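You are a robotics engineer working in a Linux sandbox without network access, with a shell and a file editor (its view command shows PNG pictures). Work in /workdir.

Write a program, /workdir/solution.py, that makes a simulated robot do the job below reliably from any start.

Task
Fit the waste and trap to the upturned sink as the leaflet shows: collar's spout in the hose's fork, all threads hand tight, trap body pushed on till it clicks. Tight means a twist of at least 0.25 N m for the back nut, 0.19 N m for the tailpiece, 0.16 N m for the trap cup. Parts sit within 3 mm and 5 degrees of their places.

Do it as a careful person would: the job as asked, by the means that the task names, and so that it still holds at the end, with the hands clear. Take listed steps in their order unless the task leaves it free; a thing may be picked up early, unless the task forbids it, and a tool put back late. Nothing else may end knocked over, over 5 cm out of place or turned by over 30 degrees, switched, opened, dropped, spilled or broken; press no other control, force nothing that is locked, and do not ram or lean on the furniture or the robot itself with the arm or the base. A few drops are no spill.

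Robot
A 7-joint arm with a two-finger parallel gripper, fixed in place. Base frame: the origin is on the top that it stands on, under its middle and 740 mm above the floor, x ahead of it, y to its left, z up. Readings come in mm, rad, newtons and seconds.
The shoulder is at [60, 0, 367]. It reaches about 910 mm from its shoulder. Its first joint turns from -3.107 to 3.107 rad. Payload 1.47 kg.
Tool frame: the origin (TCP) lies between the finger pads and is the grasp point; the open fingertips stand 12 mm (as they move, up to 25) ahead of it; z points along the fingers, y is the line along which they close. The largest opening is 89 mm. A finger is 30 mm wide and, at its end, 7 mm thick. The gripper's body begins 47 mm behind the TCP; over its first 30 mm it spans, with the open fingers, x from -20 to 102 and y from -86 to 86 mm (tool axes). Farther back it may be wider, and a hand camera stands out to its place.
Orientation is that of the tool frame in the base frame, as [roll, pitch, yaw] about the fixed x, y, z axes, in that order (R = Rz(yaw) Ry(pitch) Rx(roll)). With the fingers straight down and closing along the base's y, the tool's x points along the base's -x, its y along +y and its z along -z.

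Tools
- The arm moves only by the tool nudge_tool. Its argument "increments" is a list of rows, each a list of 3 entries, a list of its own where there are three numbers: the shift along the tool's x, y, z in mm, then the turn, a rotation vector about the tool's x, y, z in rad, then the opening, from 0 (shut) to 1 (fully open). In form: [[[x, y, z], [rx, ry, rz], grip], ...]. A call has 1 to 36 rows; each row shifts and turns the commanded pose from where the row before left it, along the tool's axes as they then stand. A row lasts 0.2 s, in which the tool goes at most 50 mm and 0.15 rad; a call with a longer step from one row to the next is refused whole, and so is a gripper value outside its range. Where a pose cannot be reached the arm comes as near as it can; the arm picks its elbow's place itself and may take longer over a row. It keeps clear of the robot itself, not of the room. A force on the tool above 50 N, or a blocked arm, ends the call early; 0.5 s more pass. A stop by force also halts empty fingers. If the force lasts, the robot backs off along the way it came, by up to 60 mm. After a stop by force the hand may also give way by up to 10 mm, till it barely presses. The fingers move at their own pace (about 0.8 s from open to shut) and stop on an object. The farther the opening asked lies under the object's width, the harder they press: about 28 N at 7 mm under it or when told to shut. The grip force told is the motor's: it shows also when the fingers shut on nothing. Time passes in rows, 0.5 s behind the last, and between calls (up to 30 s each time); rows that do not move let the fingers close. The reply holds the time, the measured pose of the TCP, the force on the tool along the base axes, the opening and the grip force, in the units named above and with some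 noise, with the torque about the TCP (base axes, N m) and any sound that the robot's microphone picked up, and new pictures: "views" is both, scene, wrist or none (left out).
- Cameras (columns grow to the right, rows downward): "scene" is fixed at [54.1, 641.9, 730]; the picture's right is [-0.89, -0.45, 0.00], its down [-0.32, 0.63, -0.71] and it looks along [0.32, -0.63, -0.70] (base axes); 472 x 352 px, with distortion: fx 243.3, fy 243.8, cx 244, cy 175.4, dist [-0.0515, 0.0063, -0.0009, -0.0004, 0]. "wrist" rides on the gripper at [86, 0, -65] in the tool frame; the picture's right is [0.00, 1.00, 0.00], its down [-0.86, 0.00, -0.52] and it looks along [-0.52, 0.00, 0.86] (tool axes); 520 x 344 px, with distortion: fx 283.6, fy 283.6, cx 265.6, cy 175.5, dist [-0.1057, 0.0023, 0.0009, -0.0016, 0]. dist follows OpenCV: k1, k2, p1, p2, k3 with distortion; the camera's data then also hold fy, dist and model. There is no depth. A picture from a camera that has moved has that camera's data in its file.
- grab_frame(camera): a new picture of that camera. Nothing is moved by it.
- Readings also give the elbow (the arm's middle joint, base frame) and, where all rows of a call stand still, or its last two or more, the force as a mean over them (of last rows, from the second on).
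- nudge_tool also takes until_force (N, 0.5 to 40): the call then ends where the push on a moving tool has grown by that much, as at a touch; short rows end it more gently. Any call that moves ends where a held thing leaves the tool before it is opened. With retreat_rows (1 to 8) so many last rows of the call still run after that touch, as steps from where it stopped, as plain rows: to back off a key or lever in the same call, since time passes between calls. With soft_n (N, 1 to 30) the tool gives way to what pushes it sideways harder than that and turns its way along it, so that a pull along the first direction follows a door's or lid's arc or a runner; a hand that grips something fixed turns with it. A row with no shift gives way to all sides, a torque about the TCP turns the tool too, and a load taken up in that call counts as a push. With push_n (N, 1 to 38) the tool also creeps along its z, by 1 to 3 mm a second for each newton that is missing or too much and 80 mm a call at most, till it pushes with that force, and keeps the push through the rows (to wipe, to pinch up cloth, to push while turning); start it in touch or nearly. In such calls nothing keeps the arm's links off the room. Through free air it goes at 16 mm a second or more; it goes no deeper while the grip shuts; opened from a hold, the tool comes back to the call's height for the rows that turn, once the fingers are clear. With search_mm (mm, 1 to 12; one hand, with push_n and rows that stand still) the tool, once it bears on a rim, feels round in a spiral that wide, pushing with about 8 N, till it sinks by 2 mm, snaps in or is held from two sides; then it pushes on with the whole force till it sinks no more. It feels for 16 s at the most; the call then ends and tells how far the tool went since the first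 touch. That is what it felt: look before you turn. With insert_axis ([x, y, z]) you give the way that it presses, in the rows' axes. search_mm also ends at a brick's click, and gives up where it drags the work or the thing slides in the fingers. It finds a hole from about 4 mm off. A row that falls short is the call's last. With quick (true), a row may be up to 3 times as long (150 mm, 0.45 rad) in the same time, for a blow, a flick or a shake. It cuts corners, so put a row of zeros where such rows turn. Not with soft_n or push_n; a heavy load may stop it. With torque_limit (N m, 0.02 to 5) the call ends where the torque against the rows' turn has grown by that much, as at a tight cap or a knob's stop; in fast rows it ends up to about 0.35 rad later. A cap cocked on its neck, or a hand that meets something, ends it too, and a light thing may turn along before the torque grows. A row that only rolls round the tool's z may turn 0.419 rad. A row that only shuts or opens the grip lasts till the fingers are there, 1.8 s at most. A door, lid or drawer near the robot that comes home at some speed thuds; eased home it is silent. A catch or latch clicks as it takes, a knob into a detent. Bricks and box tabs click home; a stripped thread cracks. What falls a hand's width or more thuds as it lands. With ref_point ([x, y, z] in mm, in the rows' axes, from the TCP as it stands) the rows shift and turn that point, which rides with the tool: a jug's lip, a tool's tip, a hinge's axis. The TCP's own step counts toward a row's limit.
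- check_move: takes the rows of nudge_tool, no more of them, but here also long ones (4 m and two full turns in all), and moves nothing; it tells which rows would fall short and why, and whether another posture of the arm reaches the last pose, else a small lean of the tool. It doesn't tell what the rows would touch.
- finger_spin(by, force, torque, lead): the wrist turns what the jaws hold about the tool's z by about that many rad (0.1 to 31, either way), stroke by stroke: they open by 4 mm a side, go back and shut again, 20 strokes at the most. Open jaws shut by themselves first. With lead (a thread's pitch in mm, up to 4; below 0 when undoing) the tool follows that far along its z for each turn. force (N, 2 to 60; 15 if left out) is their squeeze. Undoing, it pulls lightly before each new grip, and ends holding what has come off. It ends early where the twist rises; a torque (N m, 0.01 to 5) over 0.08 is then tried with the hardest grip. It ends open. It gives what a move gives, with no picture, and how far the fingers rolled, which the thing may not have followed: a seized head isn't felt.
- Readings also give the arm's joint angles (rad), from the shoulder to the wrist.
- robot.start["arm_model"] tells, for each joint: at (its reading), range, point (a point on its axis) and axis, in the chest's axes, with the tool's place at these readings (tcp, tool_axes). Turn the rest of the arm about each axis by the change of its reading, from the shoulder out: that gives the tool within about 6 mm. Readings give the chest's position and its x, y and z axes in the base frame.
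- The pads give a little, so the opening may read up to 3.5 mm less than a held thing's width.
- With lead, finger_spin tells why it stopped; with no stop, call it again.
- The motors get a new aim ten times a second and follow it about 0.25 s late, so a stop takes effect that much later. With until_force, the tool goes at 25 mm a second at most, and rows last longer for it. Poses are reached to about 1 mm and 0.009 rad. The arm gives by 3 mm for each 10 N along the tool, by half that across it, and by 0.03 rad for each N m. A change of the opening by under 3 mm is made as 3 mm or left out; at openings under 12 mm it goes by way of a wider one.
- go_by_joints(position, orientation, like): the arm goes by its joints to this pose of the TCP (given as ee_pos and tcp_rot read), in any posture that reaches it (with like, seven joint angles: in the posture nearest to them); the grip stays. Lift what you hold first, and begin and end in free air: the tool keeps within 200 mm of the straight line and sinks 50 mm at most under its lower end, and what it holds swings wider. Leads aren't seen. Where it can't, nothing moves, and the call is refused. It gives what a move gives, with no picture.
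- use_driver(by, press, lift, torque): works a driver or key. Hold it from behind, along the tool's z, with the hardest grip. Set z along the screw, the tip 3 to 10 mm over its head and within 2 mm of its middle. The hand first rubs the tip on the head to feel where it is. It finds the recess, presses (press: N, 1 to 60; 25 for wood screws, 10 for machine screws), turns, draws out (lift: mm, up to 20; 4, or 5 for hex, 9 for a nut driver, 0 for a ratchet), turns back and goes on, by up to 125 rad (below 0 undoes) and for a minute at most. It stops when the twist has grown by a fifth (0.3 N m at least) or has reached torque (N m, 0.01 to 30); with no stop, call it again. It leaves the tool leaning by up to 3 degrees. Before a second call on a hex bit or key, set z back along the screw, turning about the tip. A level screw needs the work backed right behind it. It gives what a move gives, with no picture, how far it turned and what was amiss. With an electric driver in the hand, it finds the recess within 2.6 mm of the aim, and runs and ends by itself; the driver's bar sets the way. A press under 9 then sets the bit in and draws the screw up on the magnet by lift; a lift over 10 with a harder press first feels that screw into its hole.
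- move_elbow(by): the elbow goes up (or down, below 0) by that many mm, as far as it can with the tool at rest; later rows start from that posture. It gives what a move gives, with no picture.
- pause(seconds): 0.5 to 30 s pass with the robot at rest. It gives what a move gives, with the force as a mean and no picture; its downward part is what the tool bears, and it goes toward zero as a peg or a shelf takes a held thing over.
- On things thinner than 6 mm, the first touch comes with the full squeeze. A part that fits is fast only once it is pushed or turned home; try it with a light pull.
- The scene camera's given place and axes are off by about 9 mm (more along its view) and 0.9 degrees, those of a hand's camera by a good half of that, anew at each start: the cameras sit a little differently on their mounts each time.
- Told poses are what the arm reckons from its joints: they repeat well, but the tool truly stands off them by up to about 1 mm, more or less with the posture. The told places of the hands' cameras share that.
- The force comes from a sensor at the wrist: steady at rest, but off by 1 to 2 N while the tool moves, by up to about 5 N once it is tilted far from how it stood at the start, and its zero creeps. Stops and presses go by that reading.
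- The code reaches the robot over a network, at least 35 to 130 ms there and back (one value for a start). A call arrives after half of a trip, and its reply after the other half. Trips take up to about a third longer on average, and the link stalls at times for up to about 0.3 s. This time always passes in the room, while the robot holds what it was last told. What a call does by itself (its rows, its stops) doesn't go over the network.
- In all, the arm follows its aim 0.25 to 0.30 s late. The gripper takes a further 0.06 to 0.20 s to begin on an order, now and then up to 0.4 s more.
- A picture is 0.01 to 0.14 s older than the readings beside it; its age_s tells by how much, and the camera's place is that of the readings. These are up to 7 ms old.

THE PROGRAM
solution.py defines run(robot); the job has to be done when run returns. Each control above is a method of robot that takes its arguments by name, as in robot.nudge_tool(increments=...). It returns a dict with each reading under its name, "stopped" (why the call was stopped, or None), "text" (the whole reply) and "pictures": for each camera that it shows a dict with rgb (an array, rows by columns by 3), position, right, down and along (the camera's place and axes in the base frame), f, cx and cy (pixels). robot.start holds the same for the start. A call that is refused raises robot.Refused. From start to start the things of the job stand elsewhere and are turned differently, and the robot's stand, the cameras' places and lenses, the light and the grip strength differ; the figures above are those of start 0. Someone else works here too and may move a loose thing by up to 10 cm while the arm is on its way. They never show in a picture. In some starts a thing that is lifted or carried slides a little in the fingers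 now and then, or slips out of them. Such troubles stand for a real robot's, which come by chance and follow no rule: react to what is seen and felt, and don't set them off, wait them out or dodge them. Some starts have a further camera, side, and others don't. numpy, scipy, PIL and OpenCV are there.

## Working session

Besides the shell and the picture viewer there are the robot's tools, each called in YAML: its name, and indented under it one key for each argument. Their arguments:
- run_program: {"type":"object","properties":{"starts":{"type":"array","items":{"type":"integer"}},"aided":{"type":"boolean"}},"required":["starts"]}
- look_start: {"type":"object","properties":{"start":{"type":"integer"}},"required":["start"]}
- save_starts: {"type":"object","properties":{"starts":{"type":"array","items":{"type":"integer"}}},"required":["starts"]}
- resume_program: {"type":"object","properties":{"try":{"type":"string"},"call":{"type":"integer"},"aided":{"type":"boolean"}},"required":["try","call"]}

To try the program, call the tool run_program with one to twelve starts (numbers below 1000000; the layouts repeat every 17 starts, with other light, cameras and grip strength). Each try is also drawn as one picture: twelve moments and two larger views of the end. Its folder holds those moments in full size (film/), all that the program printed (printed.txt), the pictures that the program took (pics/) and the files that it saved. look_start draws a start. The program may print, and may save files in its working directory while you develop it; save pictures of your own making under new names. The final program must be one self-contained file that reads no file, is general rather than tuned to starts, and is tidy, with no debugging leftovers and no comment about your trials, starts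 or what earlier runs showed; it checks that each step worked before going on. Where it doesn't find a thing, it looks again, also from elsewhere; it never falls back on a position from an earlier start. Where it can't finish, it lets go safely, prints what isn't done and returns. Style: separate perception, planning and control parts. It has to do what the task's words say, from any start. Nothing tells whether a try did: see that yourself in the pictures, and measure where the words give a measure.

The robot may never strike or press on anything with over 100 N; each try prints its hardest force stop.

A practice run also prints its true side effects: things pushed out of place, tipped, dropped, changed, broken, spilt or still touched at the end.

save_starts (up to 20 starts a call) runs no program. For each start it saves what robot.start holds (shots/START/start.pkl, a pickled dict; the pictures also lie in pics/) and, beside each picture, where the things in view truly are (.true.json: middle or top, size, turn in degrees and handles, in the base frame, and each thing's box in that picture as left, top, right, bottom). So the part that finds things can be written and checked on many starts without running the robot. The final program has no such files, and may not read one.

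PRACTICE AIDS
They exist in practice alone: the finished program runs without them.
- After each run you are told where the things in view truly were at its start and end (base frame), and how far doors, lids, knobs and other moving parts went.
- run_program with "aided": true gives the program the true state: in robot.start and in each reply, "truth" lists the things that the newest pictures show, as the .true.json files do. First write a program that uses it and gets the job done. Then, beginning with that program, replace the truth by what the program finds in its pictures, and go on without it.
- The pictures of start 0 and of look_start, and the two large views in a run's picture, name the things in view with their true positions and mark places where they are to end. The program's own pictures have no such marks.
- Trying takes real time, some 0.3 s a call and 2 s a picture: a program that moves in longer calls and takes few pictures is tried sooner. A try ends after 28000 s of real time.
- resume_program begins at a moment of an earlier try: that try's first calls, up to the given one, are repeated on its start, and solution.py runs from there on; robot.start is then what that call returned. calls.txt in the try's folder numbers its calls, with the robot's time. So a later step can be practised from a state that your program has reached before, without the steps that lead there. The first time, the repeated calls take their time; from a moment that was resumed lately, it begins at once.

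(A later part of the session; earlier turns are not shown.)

```bash
cd /workdir && cat src/d_camera.py src/e_find.py
```

```text
# ======================================================================================
# Perception
# ======================================================================================

def told_place(picture):
    axes = Rotation.from_matrix(np.c_[picture['right'], picture['down'], picture['along']]).as_matrix()
    return make_pose(axes, picture['position'])


class View:
    """One picture with its camera. The hand camera's comes with the tool's pose and the camera's mount on it."""

    def __init__(self, picture, mount=None, tool=None, opening=None):
        self.rgb = np.asarray(picture['rgb'])[..., :3].astype(np.float32)
        self.focal = np.array([picture['f'], picture.get('fy', picture['f'])], float)
        self.middle = np.array([picture['cx'], picture['cy']], float)
        self.distortion = np.array(picture.get('dist', np.zeros(5)), float)
        self.tool, self.opening = tool, opening
        self.smooth = cv2.GaussianBlur(self.rgb, (0, 0), 0.8)
        self.stand_at(told_place(picture) if tool is None else tool @ mount)

    def stand_at(self, pose):
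        self.eye, self.axes = pose[:3, 3], pose[:3, :3]

    def project(self, points):
        local = (points - self.eye) @ self.axes
        flat = local[..., :2] / np.maximum(local[..., 2:], 1e-3)
        flat = flat * np.minimum(1, 1.7 / (np.linalg.norm(flat, axis=-1, keepdims=True) + 1e-9))
        x, y = flat[..., 0], flat[..., 1]
        k1, k2, p1, p2, k3 = self.distortion
        r2 = x * x + y * y
        scale = 1 + r2 * (k1 + r2 * (k2 + r2 * k3))
        bent = np.stack([x * scale + 2 * p1 * x * y + p2 * (r2 + 2 * x * x),
                         y * scale + p1 * (r2 + 2 * y * y) + 2 * p2 * x * y], axis=-1)
        return bent * self.focal + self.middle

    def rays(self, pixels):
        matrix = np.array([[self.focal[0], 0, self.middle[0]], [0, self.focal[1], self.middle[1]], [0, 0, 1]])
        flat = cv2.undistortPoints(np.asarray(pixels, float).reshape(-1, 1, 2), matrix, self.distortion)[:, 0]
        return unit(np.c_[flat, np.ones(len(flat))] @ self.axes.T)

    def contains(self, pixels, margin=3):
        size = np.array(self.rgb.shape[1::-1])
        return np.all((pixels > margin) & (pixels < size - 1 - margin), axis=-1)

    def fingers(self):
        return [] if self.tool is None else [Solid(self.tool, finger_shapes(self.opening))]

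    def cover(self, solids, grow=2):
        """The mask of the pixels that the solids cover."""
        mask = np.zeros(self.rgb.shape[:2], np.uint8)
        for pose, shapes in solids:
            for shape in shapes:
                points = apply(pose, shape.hull())
                between = (points[:, None] + points[None]).reshape(-1, 3) / 2
                between = between[(between - self.eye) @ self.axes[:, 2] > 20]
                if len(between):
                    cv2.fillConvexPoly(mask, cv2.convexHull(np.rint(self.project(between)).astype(np.int32)), 1)
        return cv2.dilate(mask, np.ones((2 * grow + 1, 2 * grow + 1), np.uint8)) > 0


def sample(image, pixels):
    """Interpolated image values at an array of pixels."""
    count = pixels.size // 2
    grid = np.zeros((-(-count // 1024) * 1024, 2), np.float32)
    grid[:count] = pixels.reshape(-1, 2)
    values = cv2.remap(image, grid.reshape(-1, 1024, 2), None, cv2.INTER_LINEAR, borderMode=cv2.BORDER_REPLICATE)
    return values.reshape(len(grid), -1)[:count].reshape(pixels.shape[:-1] + image.shape[2:])


def ramp(values, zero, one):
    return np.clip((values - zero) / (one - zero), 0, 1)


def edge_normals(view, points, tangents, outward):
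    """Pixels of edge points, and the edges' normals in the picture, pointing outward."""
    pixels = view.project(points)
    along = unit(view.project(points + 0.1 * tangents) - pixels)
    normals = np.c_[along[:, 1], -along[:, 0]]
    facing = np.sum((view.project(points + 0.1 * outward) - pixels) * normals, axis=1)
    return pixels, normals * np.where(facing < 0, -1, 1)[:, None]


def steps_across(image, pixels, normals, reach):
    """Offsets along the normals, and how the image changes over one pixel at each of them."""
    offsets = np.arange(-reach - 0.5, reach + 0.51, 0.25)
    profile = sample(image, pixels[:, None] + offsets[None, :, None] * normals[:, None])
    return offsets[2:-2], profile[:, 4:] - profile[:, :-4]


def peak_offsets(offsets, strength):
    """Where each row of strength peaks, to a fraction of a step, and how high."""
    top = strength.max(axis=1)
    near = np.abs(offsets - offsets[strength.argmax(axis=1)][:, None]) < 1.6
    weight = np.maximum(strength - 0.6 * top[:, None], 0) * near + 1e-9 * near
    return weight @ offsets / weight.sum(axis=1), top


def match_sink(view):
    """Likely poses of the sink, best first: a steel top with the dark pad on it, seen from above."""
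    cell = 4.0
    xs, ys = np.arange(-400, 950, cell), np.arange(-900, 900, cell)
    pixels = view.project(np.stack(np.broadcast_arrays(xs[None], ys[:, None], SINK_TOP), axis=-1))
    colour = view.smooth + 6
    light = np.log(colour.mean(axis=2))
    neutral = ramp(np.log(colour[..., 0] / colour[..., 2]), 0.45, 0.2) * ~view.cover(view.fingers())
    bright = ramp(light - np.percentile(light, 95), -1.2, -0.6)
    steel, dark = (sample((neutral * share).astype(np.float32), pixels) * view.contains(pixels, 0)
                   for share in (bright, 1 - bright))
    gx, gy = np.meshgrid(*[np.arange(-66, 67) * cell] * 2)

    def response(image, *regions):
        kernel = sum(weight * region / region.sum() for weight, region in regions)
        return cv2.filter2D(image, -1, kernel.astype(np.float32), borderType=cv2.BORDER_CONSTANT)

    found = []
    for yaw in np.radians(np.arange(0, 360, 5)):
        u, v = gx * np.cos(yaw) + gy * np.sin(yaw), np.abs(gy * np.cos(yaw) - gx * np.sin(yaw))
        pad = (np.abs(u - PAD.centre[0]) < PAD.half[0]) & (v < PAD.half[1])
        border = (np.abs(u - PAD.centre[0]) < 52) & (v < 75) & ~pad
        top = (np.abs(u) < 150) & (v < 120) & (np.hypot(u, v) > 45) & ~pad
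        around = (np.abs(u) < 205) & (v < 175) & ((np.abs(u) > 165) | (v > 135))
        score = (response(steel, (1, top), (1, border), (-1, pad), (-0.5, around))
                 + response(dark, (1, pad), (-1, border)))
        row, column = np.unravel_index(score.argmax(), score.shape)
        found.append((score[row, column], shift((xs[column], ys[row], 0)) @ turn(Z * yaw)))
    distinct = []
    for _, pose in sorted(found, key=lambda item: -item[0]):
        if all(np.linalg.norm(pose[:3, 3] - other[:3, 3]) > 100 for other in distinct):
            distinct.append(pose)
    return distinct[:3]


def sink_marks():
    """Points on the edges of the waste's dark bore and of the dark pad, with outward normals."""
    points, outward = [circle(40) * WASTE_BORE + Z * WASTE_TOP], [circle(40)]
    for normal in circle(4):
        along = np.outer(np.linspace(-0.8, 0.8, 10), np.cross(Z, normal))
        points.append(PAD.centre + PAD.half * (normal + along + Z))
        outward.append(np.tile(normal, (10, 1)))
    return np.vstack(points), np.vstack(outward)


def calibrate(views, weights, sink, told_mount, mount):
    """Fits the sink's pose and the hand camera's mount to the sink's marks, starting from the given ones.

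    The sink may lean a little about the waste's top meanwhile, which takes up the arm's own error there.
    Returns the sink's pose, the mount, and for each view the share of its marks that lie on an edge.
    """
    points, outward = sink_marks()
    free = [(~view.cover(view.fingers(), 6)).astype(np.float32) for view in views]

    def level_sink(x):
        return sink @ shift((x[0], x[1], 0)) @ turn(Z * x[2] / 100)

    def mounted(x):
        return told_mount @ shift(x[5:8]) @ turn(x[8:] / 300)

    def arrange(x):
        for view in views:
            view.stand_at(view.tool @ mounted(x))
        return level_sink(x) @ shift(Z * WASTE_TOP) @ turn((x[3] / 300, x[4] / 300, 0)) @ shift(-Z * WASTE_TOP)

    def misses(x, edges):
        placed = apply(arrange(x), points)
        return [np.sum((view.project(placed[keep]) - at) * normals, axis=1)
                for view, (keep, at, normals) in zip(views, edges)]

    def residuals(x, edges):
        return np.concatenate([weight * miss for weight, miss in zip(weights, misses(x, edges))] + [x * stiffness])

    stiffness = np.array([0.02] * 3 + [0.2] * 2 + [0.05] * 3 + [0.2] * 3)
    known = inverse(told_mount) @ mount
    x = np.r_[np.zeros(5), known[:3, 3], 300 * rotvec_of(known)]
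    for reach in (16, 10, 5, 3, 2, 2):
        pose, edges = arrange(x), []
        out = outward @ pose[:3, :3].T
        for view, clear in zip(views, free):
            pixels, normals = edge_normals(view, apply(pose, points), np.cross(Z, out), out)
            offset, _ = peak_offsets(*steps_across(view.smooth.mean(axis=2), pixels, normals, reach))
            keep = view.contains(pixels, 6) & (sample(clear, pixels) > 0.5)
            edges.append((keep, (pixels + offset[:, None] * normals)[keep], normals[keep]))
        x = x + least_squares(lambda step: residuals(x + step, edges), 0 * x, loss='cauchy', f_scale=reach / 5).x
    return level_sink(x), mounted(x), [np.sum(np.abs(miss) < 1) / max(len(miss), 50) for miss in misses(x, edges)]


def colour_shares(view, wood):
    """For each colour of part, how much each pixel looks like it, given a mask of where wood is."""
    log = np.log(view.smooth + 8)
    warm, red, light = log[..., 0] - log[..., 2], log @ np.float32([1, -2, 1]), log.mean(axis=2)
    wood = wood & (warm > 0.3)
    if wood.sum() > 1000:
        warm, red, light = (channel - np.median(channel[wood]) for channel in (warm, red, light))
    else:
        warm, red, light = warm - 0.65, red + 0.1, light - np.median(light) + 0.3
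    blue = ramp(warm, -0.7, -0.95)
    pale = ramp(warm, -0.18, -0.4) * (1 - blue) * ramp(light, -1.3, -0.9)
    red = ramp(red, 0.2, 0.45) * ramp(warm, -0.25, -0.05)
    black = ramp(light, -0.55, -0.95) * (1 - blue) * (1 - red) * ramp(warm, 0.25, 0.0)
    dark = np.maximum(black, ramp(warm, -0.1, -0.25) * ramp(light, -0.15, -0.4) * (1 - blue))
    return {'pale': pale, 'blue': blue, 'red': red, 'black': black, 'dark': dark}


def read_colours(view, sink):
    """Gives the view its colour shares, and for each colour the evidence for a part at each pixel."""
    steel, stand = view.cover([Solid(sink, STEEL)]), view.cover([Solid(np.eye(4), ROBOT_STAND)], 4)
    clamps, fingers = view.cover([Solid(sink, CLAMPS)]), view.cover(view.fingers())
    pale = steel | stand | view.cover([Solid(sink, [LEAFLET])])
    table = view.cover([Solid(sink, [TABLE])])
    black = stand | view.cover([Solid(sink, [PAD, WASTE])]) | ~table
    lookalikes = {'pale': pale, 'red': clamps, 'blue': stand, 'black': black, 'dark': black | pale}
    fixed = steel | stand | clamps
    view.shares = colour_shares(view, table & ~(pale | clamps | fingers))
    view.evidence = {}
    for colour, share in view.shares.items():
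        evidence = share * np.where(lookalikes[colour], 0.25, 1) - (1 - share) * np.where(fixed, 0.6, 1)
        view.evidence[colour] = np.pad((evidence * ~fingers)[1:-1, 1:-1], 1).astype(np.float32)


def discount(views, solid):
    """Takes what the solid covers out of the views' evidence."""
    for view in views:
        covered = view.cover([solid])
        for evidence in view.evidence.values():
            evidence[covered] = np.minimum(evidence[covered], -0.1)


def evidence_at(views, colour, points):
    return np.array([sample(view.evidence[colour], view.project(points)) for view in views])


SIGHT_LINES = spread(unit(np.random.default_rng(0).normal(size=(4000, 3))), 300)


@lru_cache(maxsize=None)
def halos(part):
    """For each sight line, points just outside the part's silhouette."""
    rows = []
    for line in SIGHT_LINES:
        points, _, across, border = outline(part, part.centre + 300 * line)
        rows.append(spread((points + 4 * across)[border], 40))
    return np.array(rows)


@lru_cache(maxsize=None)
def relief():
    """The heights of the bench on a 2 mm grid about the waste."""
    cells = np.stack(np.meshgrid(*[np.arange(-800, 800, 2.0)] * 2, 0), axis=-1)[:, :, 0]
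    heights = np.zeros(cells.shape[:2], np.float32)
    for shape in STEEL + CLAMPS + WOODWORK:
        inside = shape.distance(cells + Z * shape.centre) < 0
        heights[inside] = np.maximum(heights[inside], shape.hull()[:, 2].max())
    return heights


def heights_above(sink, points):
    """How far points lie above what is fixed on the bench."""
    return points[..., 2] - sample(relief(), (apply(inverse(sink), points)[..., :2] + 800) / 2)


def rough_scores(part, poses, views, sink):
    """How well each pose fills, and does not overfill, the part's colour in the views, resting on the bench."""
    inside = apply(poses, part.inside)
    scores = evidence_at(views, part.colour, inside).mean(axis=(0, 2))
    for view in views:
        toward = (view.eye - apply(poses, [part.centre])) @ poses[:, :3, :3]
        halo = apply(poses, halos(part)[(toward[:, 0] @ SIGHT_LINES.T).argmax(axis=1)])
        scores -= 0.6 * evidence_at([view], part.colour, halo)[0].mean(axis=1) / len(views)
    gaps = heights_above(sink, inside)
    return scores - 0.6 - 1.5 * ramp(gaps, 0, -6).mean(axis=1) - 0.02 * np.maximum(gaps.min(axis=1) - 6, 0)


def random_rotations(part, count, rng):
    """Orientations in which the part may have come to rest: standing, leaning or lying on its flat side."""
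    rolls, tilts, headings = rng.uniform(-np.pi, np.pi, count), rng.normal(0, 0.2, count), rng.uniform(-np.pi, np.pi, count)
    if part.height > 30:
        tilts += rng.choice([0, 0, np.pi / 4, np.pi / 2, np.pi / 2, np.pi / 2, np.pi], count)
        flat = (np.abs(tilts - np.pi / 2) < 0.6) & (rng.random(count) < 0.8)
        rolls[flat] = (np.sign(rolls) * np.pi / 2 + rolls / 10)[flat]
    return Rotation.from_euler('zyz', np.c_[rolls, tilts, headings]).as_matrix()


def about_centre(part, rotations, centres):
    poses = np.tile(np.eye(4), (len(centres), 1, 1))
    poses[:, :3, :3], poses[:, :3, 3] = rotations, centres - rotations @ part.centre
    return poses


def rough_poses(part, views, region, sink, rng, count=8):
    """Distinct poses, best first, at which the part's colour is seen within the region (a cloud of points)."""
    evidence = evidence_at(views, part.colour, region)
    weights = np.maximum(evidence.mean(axis=0) + np.minimum(evidence.min(axis=0), 0) - 0.1, 0).astype(float) ** 2
    if not weights.any():
        return []
    rotations = random_rotations(part, 5000, rng)
    arms = (part.centre - rng.choice(part.inside, len(rotations)))[..., None]
    centres = rng.choice(region, len(rotations), p=weights / weights.sum()) + (rotations @ arms)[..., 0]
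    gaps = heights_above(sink, apply(about_centre(part, rotations, centres), part.inside)).min(axis=1)
    centres[:, 2] -= np.clip(gaps - 2, -15, 40)
    scores = rough_scores(part, about_centre(part, rotations, centres), views, sink)
    for keep, step in zip(np.geomspace(700, 60, 14).astype(int), np.geomspace(9, 1.5, 14)):
        best = np.argsort(-scores)[:keep]
        rotations, centres, scores = rotations[best], centres[best], scores[best]
        for shifts, turns in ((1, 0), (0.2, 1), (0.6, 0), (0.4, 0.5)):
            turned = Rotation.from_rotvec(rng.normal(0, turns * step / 35, (keep, 3))).as_matrix() @ rotations
            moved = centres + rng.normal(0, shifts * step, (keep, 3)) * (1, 1, 0.5)
            tried = rough_scores(part, about_centre(part, turned, moved), views, sink)
            better = tried > scores
            rotations[better], centres[better], scores[better] = turned[better], moved[better], tried[better]
    distinct = []
    for pose in about_centre(part, rotations, centres)[np.argsort(-scores)]:
        if len(distinct) < count and all(apart(part, pose, other) > 9 for other in distinct):
            distinct.append(pose)
    return distinct


def apart(part, first, second):
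    """About how far the part's surface moves between two poses."""
    marks = np.array([(0, 0, -10), (0, 0, max(part.height, 30))] + [(60, 0, 0)] * (not part.round), float)
    return np.linalg.norm(apply(first, marks) - apply(second, marks), axis=1).max()


def outline(part, eye):
    """The part's edges as seen from an eye in its frame: points, tangents, outward directions, and
    which of them border on the background."""
    points, tangents, outward = ([rows] for rows in part.rims)
    for tube in part.tubes:
        toward = eye - tube.origin - tube.axis * ((eye - tube.origin) @ tube.axis)
        share = tube.outer / np.linalg.norm(toward)
        count = int((tube.high - tube.low) / 4)
        if share < 0.95 and count > 1:
            heights = np.linspace(tube.low, tube.high, 2 * count + 1)[1::2, None]
            for side in (-1, 1):
                radial = share * unit(toward) + side * np.sqrt(1 - share ** 2) * np.cross(tube.axis, unit(toward))
                points.append(tube.origin + heights * tube.axis + tube.outer * radial)
                tangents.append(np.tile(tube.axis, (count, 1)))
                outward.append(np.tile(radial, (count, 1)))
    points, tangents, outward = (np.vstack(rows) for rows in (points, tangents, outward))
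    sight, lengths = unit(points - eye), np.linalg.norm(points - eye, axis=1)
    seen = ~np.any([tube.crossed(eye, sight, lengths, 0.3) for tube in part.tubes], axis=0)
    points, tangents, outward, sight = points[seen], tangents[seen], outward[seen], sight[seen]
    across = unit(np.cross(sight, tangents))
    across *= np.where(np.sum(across * outward, axis=1) < 0, -1, 1)[:, None]
    beside = unit(points + 0.8 * across - eye)
    border = ~np.any([tube.crossed(eye, beside, np.inf, 0) for tube in part.tubes], axis=0)
    return points, tangents, across, border


def hidden(view, points, solids):
    """Which points lie behind the solids, as the view sees them."""
    ahead = points[:, None] + unit(view.eye - points)[:, None] * np.geomspace(3, 130, 18)[:, None]
    return distance_to(solids, ahead, 1.0).min(axis=1) < 0.3


Edges = namedtuple('Edges', 'points pixels normals offsets trust support')


def match_edges(part, pose, view, blockers, width):
    """Looks for picture edges within a few widths (pixels) of the part's outline."""
    points, tangents, across, border = outline(part, apply(inverse(pose), view.eye))
    rotation, placed = pose[:3, :3], apply(pose, points)
    pixels, normals = edge_normals(view, placed, tangents @ rotation.T, across @ rotation.T)
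    keep = view.contains(pixels)
    if keep.any():
        keep &= ~hidden(view, placed, blockers + view.fingers())
    points, pixels, normals, border = points[keep], pixels[keep], normals[keep], border[keep]
    if len(points) < 8:
        return None
    reach, along = np.ceil(2.5 * width), normals[:, ::-1] * (1.2, -1.2)
    offsets = steps_across(view.smooth, pixels[:1], normals[:1], reach)[0]
    change = np.linalg.norm(sum(steps_across(view.smooth, pixels + k * along, normals, reach)[1]
                                for k in (-1, 0, 1)) / 3, axis=2)
    peaks = (change >= ndimage.maximum_filter1d(change, 5, axis=1)) & (np.abs(offsets) < reach)
    share = [sample(view.shares[part.colour], pixels[:, None] + (offsets + k)[:, None] * normals[:, None])
             for k in (-2, 2)]
    colour = np.where(border[:, None], 0.15 + 0.35 * share[0] + 0.5 * np.clip(share[0] - share[1], -1, 1), 0.6)
    weight = peaks * np.maximum(colour, 0) * ramp(change, 1.5, 9) * np.exp(-0.5 * (offsets / width) ** 2)
    total = weight.sum(axis=1)
    return Edges(points, pixels, normals, weight @ offsets / (total + 1e-9), total / (total + 0.15),
                 weight.max(axis=1) - np.where(border, 0.4, 0.2))


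Slack = namedtuple('Slack', 'axes shift turn')
LOOSE = Slack(np.eye(3), (15, 15, 15), (0.5, 0.5, 0.5))


def refine(part, pose, views, blockers, widths, slack=LOOSE, prior=None):
    """Draws the part's outline onto the pictures' edges, searching within each width in turn.

    slack tells how far the part's middle may lie and be turned from the prior pose, along and about which axes.
    """
    prior, spans = pose if prior is None else prior, np.r_[slack.shift, slack.turn]
    for width in widths:
        middle = part.middle(pose)
        gone = np.r_[(middle - part.middle(prior)) @ slack.axes, rotvec_of(pose @ inverse(prior)) @ slack.axes]
        rows, targets = [np.diag(1 / spans)], [-gone / spans]
        for view in views:
            edges = match_edges(part, pose, view, blockers, width)
            if edges:
                placed = apply(pose, edges.points)
                slopes = np.stack([np.sum((view.project(placed + 0.1 * axis) - edges.pixels) * edges.normals, axis=1)
                                   for axis in np.eye(3)], axis=1) / 0.1
                weight = np.sqrt(edges.trust) / (2 * width)
                rows.append(np.c_[slopes @ slack.axes, np.cross(placed - middle, slopes) @ slack.axes] * weight[:, None])
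                targets.append(edges.offsets * weight)
        step = 1.3 * np.linalg.lstsq(np.vstack(rows), np.concatenate(targets), rcond=None)[0]
        pose = shift(middle + slack.axes @ step[:3]) @ turn(slack.axes @ step[3:]) @ shift(-middle) @ pose
    return pose


def edge_score(part, pose, views, blockers, width=1.0):
    """How well the outline lies on edges: about 0.3 when it does, and near or below 0 when not."""
    found = [match_edges(part, pose, view, blockers, width) for view in views]
    support = np.concatenate([edges.support for edges in found if edges] + [np.zeros(30)])
    return support.mean()


WIDE, NARROW = (4, 3, 2.5, 2, 1.5), (1.5, 1.2, 1, 1, 0.8, 0.8, 0.7, 0.7)
Sighting = namedtuple('Sighting', 'pose score')


def best_fit(part, guesses, views, blockers, slack=LOOSE):
    """The guess that fits the pictures best once it is refined."""
    rough = [(refine(part, guess, views, blockers, WIDE, slack), guess) for guess in guesses]
    rough.sort(key=lambda pair: -edge_score(part, pair[0], views, blockers, 1.5))
    fine = [refine(part, pose, views, blockers, NARROW, slack, guess) for pose, guess in rough[:3]]
    return max((Sighting(pose, edge_score(part, pose, views, blockers)) for pose in fine),
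               key=lambda sighting: sighting.score, default=Sighting(None, -1))


def grid_points(low, high, step=5.0):
    return np.stack(np.meshgrid(*(np.arange(a, b, step) for a, b in zip(low, high))), axis=-1).reshape(-1, 3)
```

```bash
cd /workdir && cat src/f_kinematics.py src/g_grasps.py
```

```text
# ======================================================================================
# Planning
# ======================================================================================

JOINT_POINTS = np.array([[60, 0, 367], [60, 0, 367], [60, 0, 660], [112.5, 0, 660],
                         [35, 0, 1002.6], [35, 0, 1002.6], [-41, 0, 1099.6]])
JOINT_AXES = np.array([Z, Y, Z, Y, Z, Y, Z])
JOINT_RANGE = np.array([[-2.9, 2.9], [-1.3, 1.9], [-2.9, 2.9], [0.2, 3.02], [-2.9, 2.9], [-1.3, 2.6], [-2.95, 2.95]])
SWIVELS = (0.0, -0.7, 0.7, -1.3, 1.3)
TOOL_AT_ZERO = make_pose(np.diag([-1, -1, 1]), (-41, 0, 1249.4))
LINK_BALLS = {2: [(60, 0, 560, 60), (85, 0, 640, 75)], 3: [(40, 0, 700, 65), (35, 0, 790, 50), (35, 0, 870, 48)],
              4: [(35, 0, 940, 58), (35, 0, 1002, 65)], 5: [(-41, 0, 1002, 48), (-41, 0, 1050, 44)]}


def link_poses(joints):
    """For rows of joint angles, how each of the seven links has moved from the zero posture."""
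    links, pose = [], np.eye(4)
    for point, axis, angles in zip(JOINT_POINTS, JOINT_AXES, joints.T):
        step = np.tile(np.eye(4), (len(joints), 1, 1))
        a, b = (0, 1) if axis[2] else (2, 0)
        step[:, a, a] = step[:, b, b] = np.cos(angles)
        step[:, b, a], step[:, a, b] = np.sin(angles), -np.sin(angles)
        step[:, :3, 3] = point - step[:, :3, :3] @ point
        pose = pose @ step
        links.append(pose)
    return links


def tool_poses(joints):
    return link_poses(joints)[-1] @ TOOL_AT_ZERO


def solve_joints(targets, start=None, swivel=0.0):
    """Joint angles for a stack of tool poses, and which of them are reached.

    They lie near the given start, or else have the elbow up and the third joint near the swivel.
    """
    if start is None:
        wrist = targets[:, :3, 3] - 250 * targets[:, :3, 2] - JOINT_POINTS[0]
        joints = np.tile([0, 0.2, 0, 1.4, 0, 1.2, 0], (len(targets), 1))
        joints[:, 0], joints[:, 2] = np.arctan2(wrist[:, 1], wrist[:, 0]) - 0.7 * swivel, swivel
        twist = inverse(tool_poses(joints)) @ targets
        joints[:, 6] = np.arctan2(twist[:, 1, 0] - twist[:, 0, 1], twist[:, 0, 0] + twist[:, 1, 1])
    else:
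        joints = np.broadcast_to(start, (len(targets), 7)).copy()
    for step in range(24):
        links = link_poses(joints)
        tool = links[-1] @ TOOL_AT_ZERO
        error = np.c_[(targets - tool)[:, :3, 3] / 300, rotvec_of(targets @ inverse(tool))]
        axes = np.stack([link[:, :3, :3] @ axis for link, axis in zip(links, JOINT_AXES)], axis=1)
        points = np.stack([apply(link, [point])[:, 0] for link, point in zip(links, JOINT_POINTS)], axis=1)
        transposed = np.concatenate([np.cross(axes, tool[:, None, :3, 3] - points) / 300, axes], axis=2)
        jacobian = np.swapaxes(transposed, 1, 2)
        relax = np.zeros((len(joints), 7, 1))
        if start is None and step < 14:
            relax[:, 2, 0] = 0.6 * (swivel - joints[:, 2])
        change = relax + transposed @ np.linalg.solve(jacobian @ transposed + 1e-3 * np.eye(6),
                                                      error[..., None] - jacobian @ relax)
        joints += change[..., 0] * np.minimum(1, 0.4 / (np.abs(change).max(axis=1) + 1e-9))
        joints[:, :6] = np.clip(joints[:, :6], *JOINT_RANGE[:6].T)
    if start is None:
        joints[:, 6] = (joints[:, 6] + np.pi) % (2 * np.pi) - np.pi
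    return joints, (np.linalg.norm(error, axis=1) < 2e-3) & (np.abs(joints[:, 6]) < JOINT_RANGE[6, 1])


def solve_route(stops):
    """Postures for routes of tool poses (stops by routes), each route with several swivels of the elbow.

    Returns the postures (stops by solutions) that reach all stops, and each solution's route.
    """
    postures, routes = [], np.repeat(np.arange(len(stops[0])), len(SWIVELS))
    for stop in stops:
        if len(routes):
            joints, reached = solve_joints(stop[routes], postures[0] if postures else None, np.resize(SWIVELS, len(routes)))
            postures, routes = [posture[reached] for posture in postures + [joints]], routes[reached]
    return np.array(postures), routes


def ball_clearance(poses, balls, solids):
    """For a stack of poses, the least gap between the balls that ride with them and the solids."""
    return (distance_to(solids, apply(poses, balls[:, :3]), 120.0) - balls[:, 3]).min(axis=1)


def arm_clearance(joints, solids):
    links = link_poses(joints)
    return np.min([ball_clearance(links[link], np.array(balls, float), solids)
                   for link, balls in LINK_BALLS.items()], axis=0)


def clearance(joints, balls, solids):
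    return np.minimum(arm_clearance(joints, solids), ball_clearance(tool_poses(joints), balls, solids))


def effort(joints):
    """A cost for postures that are stretched, folded or twisted."""
    outside = np.maximum(np.abs(joints - [0, 0.3, 0, 1.65, 0, 1.0, 0]) - [2.2, 1.0, 0.1, 1.05, 0.8, 0.9, 2.6], 0)
    return outside @ [1, 1, 0.3, 2, 0.5, 1, 1]


def strain(postures, solids):
    """A cost for postures (stops by solutions), infinite where the arm comes too near to the solids."""
    gaps = np.min([arm_clearance(joints, solids) for joints in postures], axis=0)
    return np.where(gaps > 8, effort(postures).mean(axis=0) + ramp(gaps, 40, 8), np.inf)


def tool_down(yaw, lean=(0, 0, 0)):
    """A tool pointing down with its x at the given heading, then leant by a rotation vector in its axes."""
    return turn(Z * yaw) @ turn(X * np.pi) @ turn(lean)


def plan_path(start, goal, balls, solids):
    """Postures to pass through, goal last, so that joint moves between them stay clear."""
    ends = np.array([start, goal])
    wanted = min(30, clearance(ends, balls, solids).min() - 4)
    options = [[], []]
    for vias, end, pose in zip(options, ends, tool_poses(ends)):
        inward = unit((JOINT_POINTS[0] - pose[:3, 3]) * (1, 1, 0))
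        lifts = [shift(Z * up + inward * back) @ pose for up in (70, 150, 250, 350) for back in (0, 0.5 * up)]
        joints, reached = solve_joints(np.array(lifts), end)
        vias += [[]] + [[posture] for posture in joints[reached]]
    paths = [np.array([start, *first, *last, goal]) for first in options[0] for last in options[1]]
    paths.sort(key=lambda path: np.abs(np.diff(path, axis=0)[:, :6]).max(axis=1).sum() + 0.2 * len(path))
    best, best_gap = None, -np.inf
    for path in paths:
        along = np.vstack([np.linspace(a, b, 20) for a, b in zip(path, path[1:])])
        gap = clearance(along, balls, solids).min()
        if gap > best_gap:
            best, best_gap = path, gap
        if gap >= wanted:
            break
    return best[1:] if best_gap > min(wanted, 5) else None


def plan_views(targets, distance, joints, solids, apart=0.6):
    """Postures that show the hand camera each target from the distance, from different sides."""
    leans = [(0, 0, 0), (0, 0.3, 0), (0, -0.25, 0), (0.3, 0.15, 0), (-0.3, 0.15, 0), (0, 0.54, 0)]
    turned = np.array([tool_down(yaw, lean) for yaw in np.radians(np.arange(0, 360, 15)) for lean in leans])
    sight = turned[:, :3, :3] @ unit(CAMERA[:3, 2] - 0.1 * CAMERA[:3, 1])
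    chosen, sights = [], []
    for target in targets:
        poses = turned.copy()
        poses[:, :3, 3] = target - distance * sight - turned[:, :3, :3] @ CAMERA[:3, 3]
        options, reached = solve_joints(poses)
        gap = clearance(options, hand_balls(FULLY_OPEN), solids)
        line = target - sight[:, None] * np.linspace(70, distance, 10)[:, None]
        cost = (effort(options) + 0.25 * np.abs(options - joints).max(axis=1) + 3 * (1 + sight[:, 2])
                + 3 * ramp(distance_to(solids, line).min(axis=1), 35, 0) + ramp(gap, 45, 20))
        for earlier in sights:
            cost += 4 * ramp(angle_between(sight, earlier), apart, 0)
        cost[~reached | (gap < 20)] = np.inf
        best = cost.argmin()
        if np.isfinite(cost[best]):
            joints = options[best]
            chosen.append(joints)
            sights.append(sight[best])
    return chosen


Hold = namedtuple('Hold', 'point width bites leans sides', defaults=[(0,)])
LEANS = (0, 15, 30, 45, 60, 75, 90, 105, 120)

# Where each part may be held: a point on an axis, the width there, how far the fingertips may reach
# past that point, how far the tool may lean off the axis (degrees), and how far beside the axis it stands.
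# The seal is too soft for a grip across it, so it is pinched by its wall.
HOLDS = {
    SEAL: [Hold((0, 0, 4), 11.5, (2.5, 1), LEANS[:1], (-22.9, 22.9))],
    COLLAR: [Hold((0, 0, 11), 57, (7, 2), LEANS[:3])],
    WASHER: [Hold((0, 0, 2), 57, (3.5, 2, 1), LEANS[:2])],
    NUT: [Hold((0, 0, 7), 56.5, (4, 1), LEANS[:3])],
    TAILPIECE: [Hold((0, 0, 48), 39, (12, 6), LEANS[:8])],
    BODY: [Hold((0, 0, 50), 57, (14,), LEANS[:1]), Hold((OUTLET, 0, 75), 40, (10, 5), LEANS),
           Hold((0, 0, 75), 48.5, (10, 5), LEANS[3:]), Hold((0, 0, 3), 51, (10, 5), LEANS[5:])],
    DIP_TUBE: [Hold((0, 0, 62), 25, (9, 4), LEANS[:8])],
    CUP: [Hold((0, 0, 32), 57.5, (13, 6), LEANS[:8])],
}
REVERSIBLE = (SEAL, WASHER, NUT, DIP_TUBE)
HOVER, LIFT, ENTRY_GAP = 75.0, 90.0, 22.0

# pose: the tool in the part's frame; final: whether the part can be fitted in this grasp
Grasp = namedtuple('Grasp', 'pose width final cost')
# pose: where the part goes; rise: how far above it the part is brought first
Place = namedtuple('Place', 'pose rise on_stack')


def opening_for(width):
    """The opening with which the fingers go around, and let go of, a thing of that width."""
    return max(width + 11, 27)


def hold_pose(hold, heading, lean=0.0, side=0.0, bite=None):
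    ahead = (hold.bites[0] if bite is None else bite) - fingertip(hold.width)
    return shift(hold.point) @ tool_down(heading) @ shift(Y * side) @ turn(Y * lean) @ shift(Z * ahead)


@lru_cache(maxsize=None)
def grasps_on(part):
    """All grasps of the part in which the hand touches it with the pads alone."""
    grasps = []
    for hold in HOLDS[part]:
        leans = np.radians(sorted({sign * lean for lean in hold.leans for sign in (-1, 1)}))
        options = []
        for heading, lean, side, bite in product(np.radians(np.arange(0, 360, 15)), leans, hold.sides, hold.bites):
            final = (lean == 0 and hold is HOLDS[part][0]) or part is DIP_TUBE
            cost = 0.7 * hold.bites.index(bite) + 0.5 * abs(lean) + 4 * (not final)
            options.append(Grasp(hold_pose(hold, heading, lean, side, bite), hold.width, final, cost))
        poses, balls = np.array([grasp.pose for grasp in options]), hand_balls(opening_for(hold.width))
        gaps = np.min([ball_clearance(poses @ shift(-Z * back), balls, [part.solid(np.eye(4))])
                       for back in (0, 15, 30)], axis=0)
        grasps += [grasp for grasp, gap in zip(options, gaps) if gap > 2.5]
    return grasps


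def carried_balls(part, grasp):
    """Balls that cover the hand and the part in it."""
    return np.vstack([hand_balls(grasp.width), np.c_[apply(inverse(grasp.pose), part.inside[:40]), np.full(40, 4)]])


def headings(pose, count):
    return [shift(pose[:3, 3]) @ turn(Z * angle) @ make_pose(pose[:3, :3])
            for angle in np.linspace(0, 2 * np.pi, count, endpoint=False)]


class Bench:
    """What is known of the bench: where the sink, the loose parts and the fitted parts are."""

    def __init__(self, sink):
        self.sink, self.loose, self.fitted = sink, {}, {}
        self.posture = None

    def fixtures(self):
        return [Solid(self.sink, STEEL + CLAMPS + WOODWORK + WALLS + [LEAFLET]), Solid(np.eye(4), ROBOT_STAND)]

    def parts(self, without=None):
        return [part.solid(pose) for part, pose in {**self.loose, **self.fitted}.items() if part is not without]

    def solids(self, without=None):
        return self.fixtures() + self.parts(without)

    def blockers(self, part):
        """What may hide the part from the camera."""
        return [Solid(self.sink, SIGHT_BLOCKERS), Solid(np.eye(4), ROBOT_STAND)] + self.parts(part)

    def entry(self, part):
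        """The middle of the rim that the part has to go over or into."""
        host = {BODY: TAILPIECE, DIP_TUBE: BODY, CUP: BODY}.get(part)
        return apply(self.fitted[host], Z * host.height) if host else apply(self.sink, Z * WASTE_TOP)

    def seat(self, part):
        return make_pose(self.sink[:3, :3], (*self.entry(part)[:2], part.seat))

    def places(self, part, final):
        """Where the part may go: onto the stack, or else to a free spot where the hand can take it anew.

        The seal is let go at the top of the waste. The trap body can wait on the tailpiece, turned any way.
        """
        places = []
        if final or part is BODY:
            pose = make_pose(self.sink[:3, :3], self.entry(part)) if part is SEAL else self.seat(part)
            rise = self.entry(part)[2] + ENTRY_GAP - pose[2, 3]
            places += [Place(option, rise, True) for option in headings(pose, 1 if final and not part.round else 24)]
        for spot in [] if final else apply(self.sink, RESTING_SPOTS):
            if distance_to(self.parts(part), spot + 20 * Z, 90.0) > 75:
                attitudes = [shift(spot)]
                if part is BODY:
                    attitudes = [shift(spot + 29 * Z) @ turn(X * side * np.pi / 2) for side in (-1, 1)]
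                middle = shift(-part.centre * (part is BODY))
                places += [Place(option @ middle, 40, False) for pose in attitudes for option in headings(pose, 12)]
        return places


def plan_station(bench):
    """A posture above the waste from which the tool, pointing down, reaches the whole height of the stack."""
    stops = [(bench.sink @ shift(Z * height) @ tool_down(np.pi / 2))[None] for height in (300, 165, 430)]
    postures, _ = solve_route([np.vstack([stop, stop @ turn(Z * np.pi)]) for stop in stops])
    return postures[0, strain(postures, bench.fixtures()).argmin()] if postures.size else None


def plan_orbit(bench, point, rolls):
    """Postures like the station's with the tool pointing down at the point, and its last joint at each roll."""
    tool = tool_poses(bench.posture[None])
    tool[0, :3, 3] = point
    joints = solve_joints(tool, bench.posture)[0][0]
    return [np.r_[joints[:6], roll] for roll in rolls]


Placing = namedtuple('Placing', 'place joints cost')


def plan_placing(bench, part, grasp):
    """The best place for a part held in that grasp, with the posture above it; None if there is none."""
    places = [place for place in bench.places(part, grasp.final) if (place.pose @ grasp.pose)[2, 2] < 0.3]
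    if not places:
        return None
    tools = np.array([place.pose @ grasp.pose for place in places])
    above = np.array([shift(Z * place.rise) for place in places]) @ tools
    solids, balls = bench.solids(part), hand_balls(opening_for(grasp.width))
    way = [shift(3 * Z) @ tools, shift(3 * Z) @ tools @ shift(-30 * Z), tools @ shift(-HOVER * Z), (tools + above) / 2]
    gaps = np.min([ball_clearance(step, balls, solids) for step in way], axis=0)
    free = np.flatnonzero(gaps > 1)
    postures, routes = solve_route([above[free], tools[free], tools[free] @ shift(-HOVER * Z)])
    if not len(routes):
        return None
    chosen, joints = free[routes], postures[0]
    costs = strain(postures, solids) + ramp(gaps[chosen], 8, 0) + 0.5 * (1 + tools[chosen, 2, 2])
    costs += [4 * (part is BODY and not places[index].on_stack) for index in chosen]
    costs += 0.2 * np.abs(joints[:, 6] + 2.4) if grasp.final and part in THREADS else 0.03 * np.abs(joints[:, 6])
    costs += grasp.final * ramp(np.abs(joints[:, 2] - bench.posture[2]), 0.3, 0.6)
    best = costs.argmin()
    return Placing(places[chosen[best]], joints[best], costs[best]) if np.isfinite(costs[best]) else None


Picking = namedtuple('Picking', 'pose grasp joints cost')


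def plan_picking(bench, part, pose, tried):
    """The best grasp of a loose part, with the posture from which to go down to it; None if there is none.

    Tool poses like those already tried in vain come last.
    """
    flip = shift(part.centre) @ turn(X * np.pi) @ shift(-part.centre)
    options = [(option, grasp) for option in [pose] + [pose @ flip] * (part in REVERSIBLE)
               for grasp in grasps_on(part) if (option @ grasp.pose)[2, 2] < -0.15]
    if not options:
        return None
    tools = np.array([option @ grasp.pose for option, grasp in options])
    widths = np.array([grasp.width for _, grasp in options])
    solids, gaps = bench.solids(part), np.zeros(len(options))
    for width in set(widths):
        some, balls = tools[widths == width], hand_balls(opening_for(width))
        way = [some @ shift(-Z * back) for back in (0, 12, 35, HOVER)] + [shift(Z * up) @ some for up in (20, 55)]
        gaps[widths == width] = np.min([ball_clearance(step, balls, solids) for step in way], axis=0)
    costs = np.array([grasp.cost for _, grasp in options]) + 1.5 * ramp(gaps, 7, 0) + 0.7 * (1 + tools[:, 2, 2])
    for tool in tried:
        costs += 2 * ramp(np.linalg.norm(rotvec_of(inverse(tool) @ tools), axis=1), 0.8, 0)
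    wrists = apply(tools, [-250 * Z])[:, 0] - JOINT_POINTS[0]
    free = np.flatnonzero((gaps > 0.2) & (np.linalg.norm(wrists, axis=1) < 730))
    free = free[np.argsort(costs[free])[:250]]
    postures, routes = solve_route([tools[free] @ shift(-Z * HOVER), tools[free], shift(Z * LIFT) @ tools[free]])
    if not len(routes):
        return None
    costs = costs[free[routes]] + strain(postures, solids)
    best, placings = Picking(None, None, None, np.inf), {}
    for solution in np.argsort(costs):
        if costs[solution] >= best.cost or len(placings) > 20:
            break
        option, grasp = options[free[routes[solution]]]
        key = tuple(np.round(grasp.pose[2] if part.round else grasp.pose.ravel(), 2))
        if key not in placings:
            placings[key] = plan_placing(bench, part, grasp)
        if placings[key] and costs[solution] + placings[key].cost < best.cost:
            best = Picking(option, grasp, postures[0, solution], costs[solution] + placings[key].cost)
    return best if best.grasp else None
```

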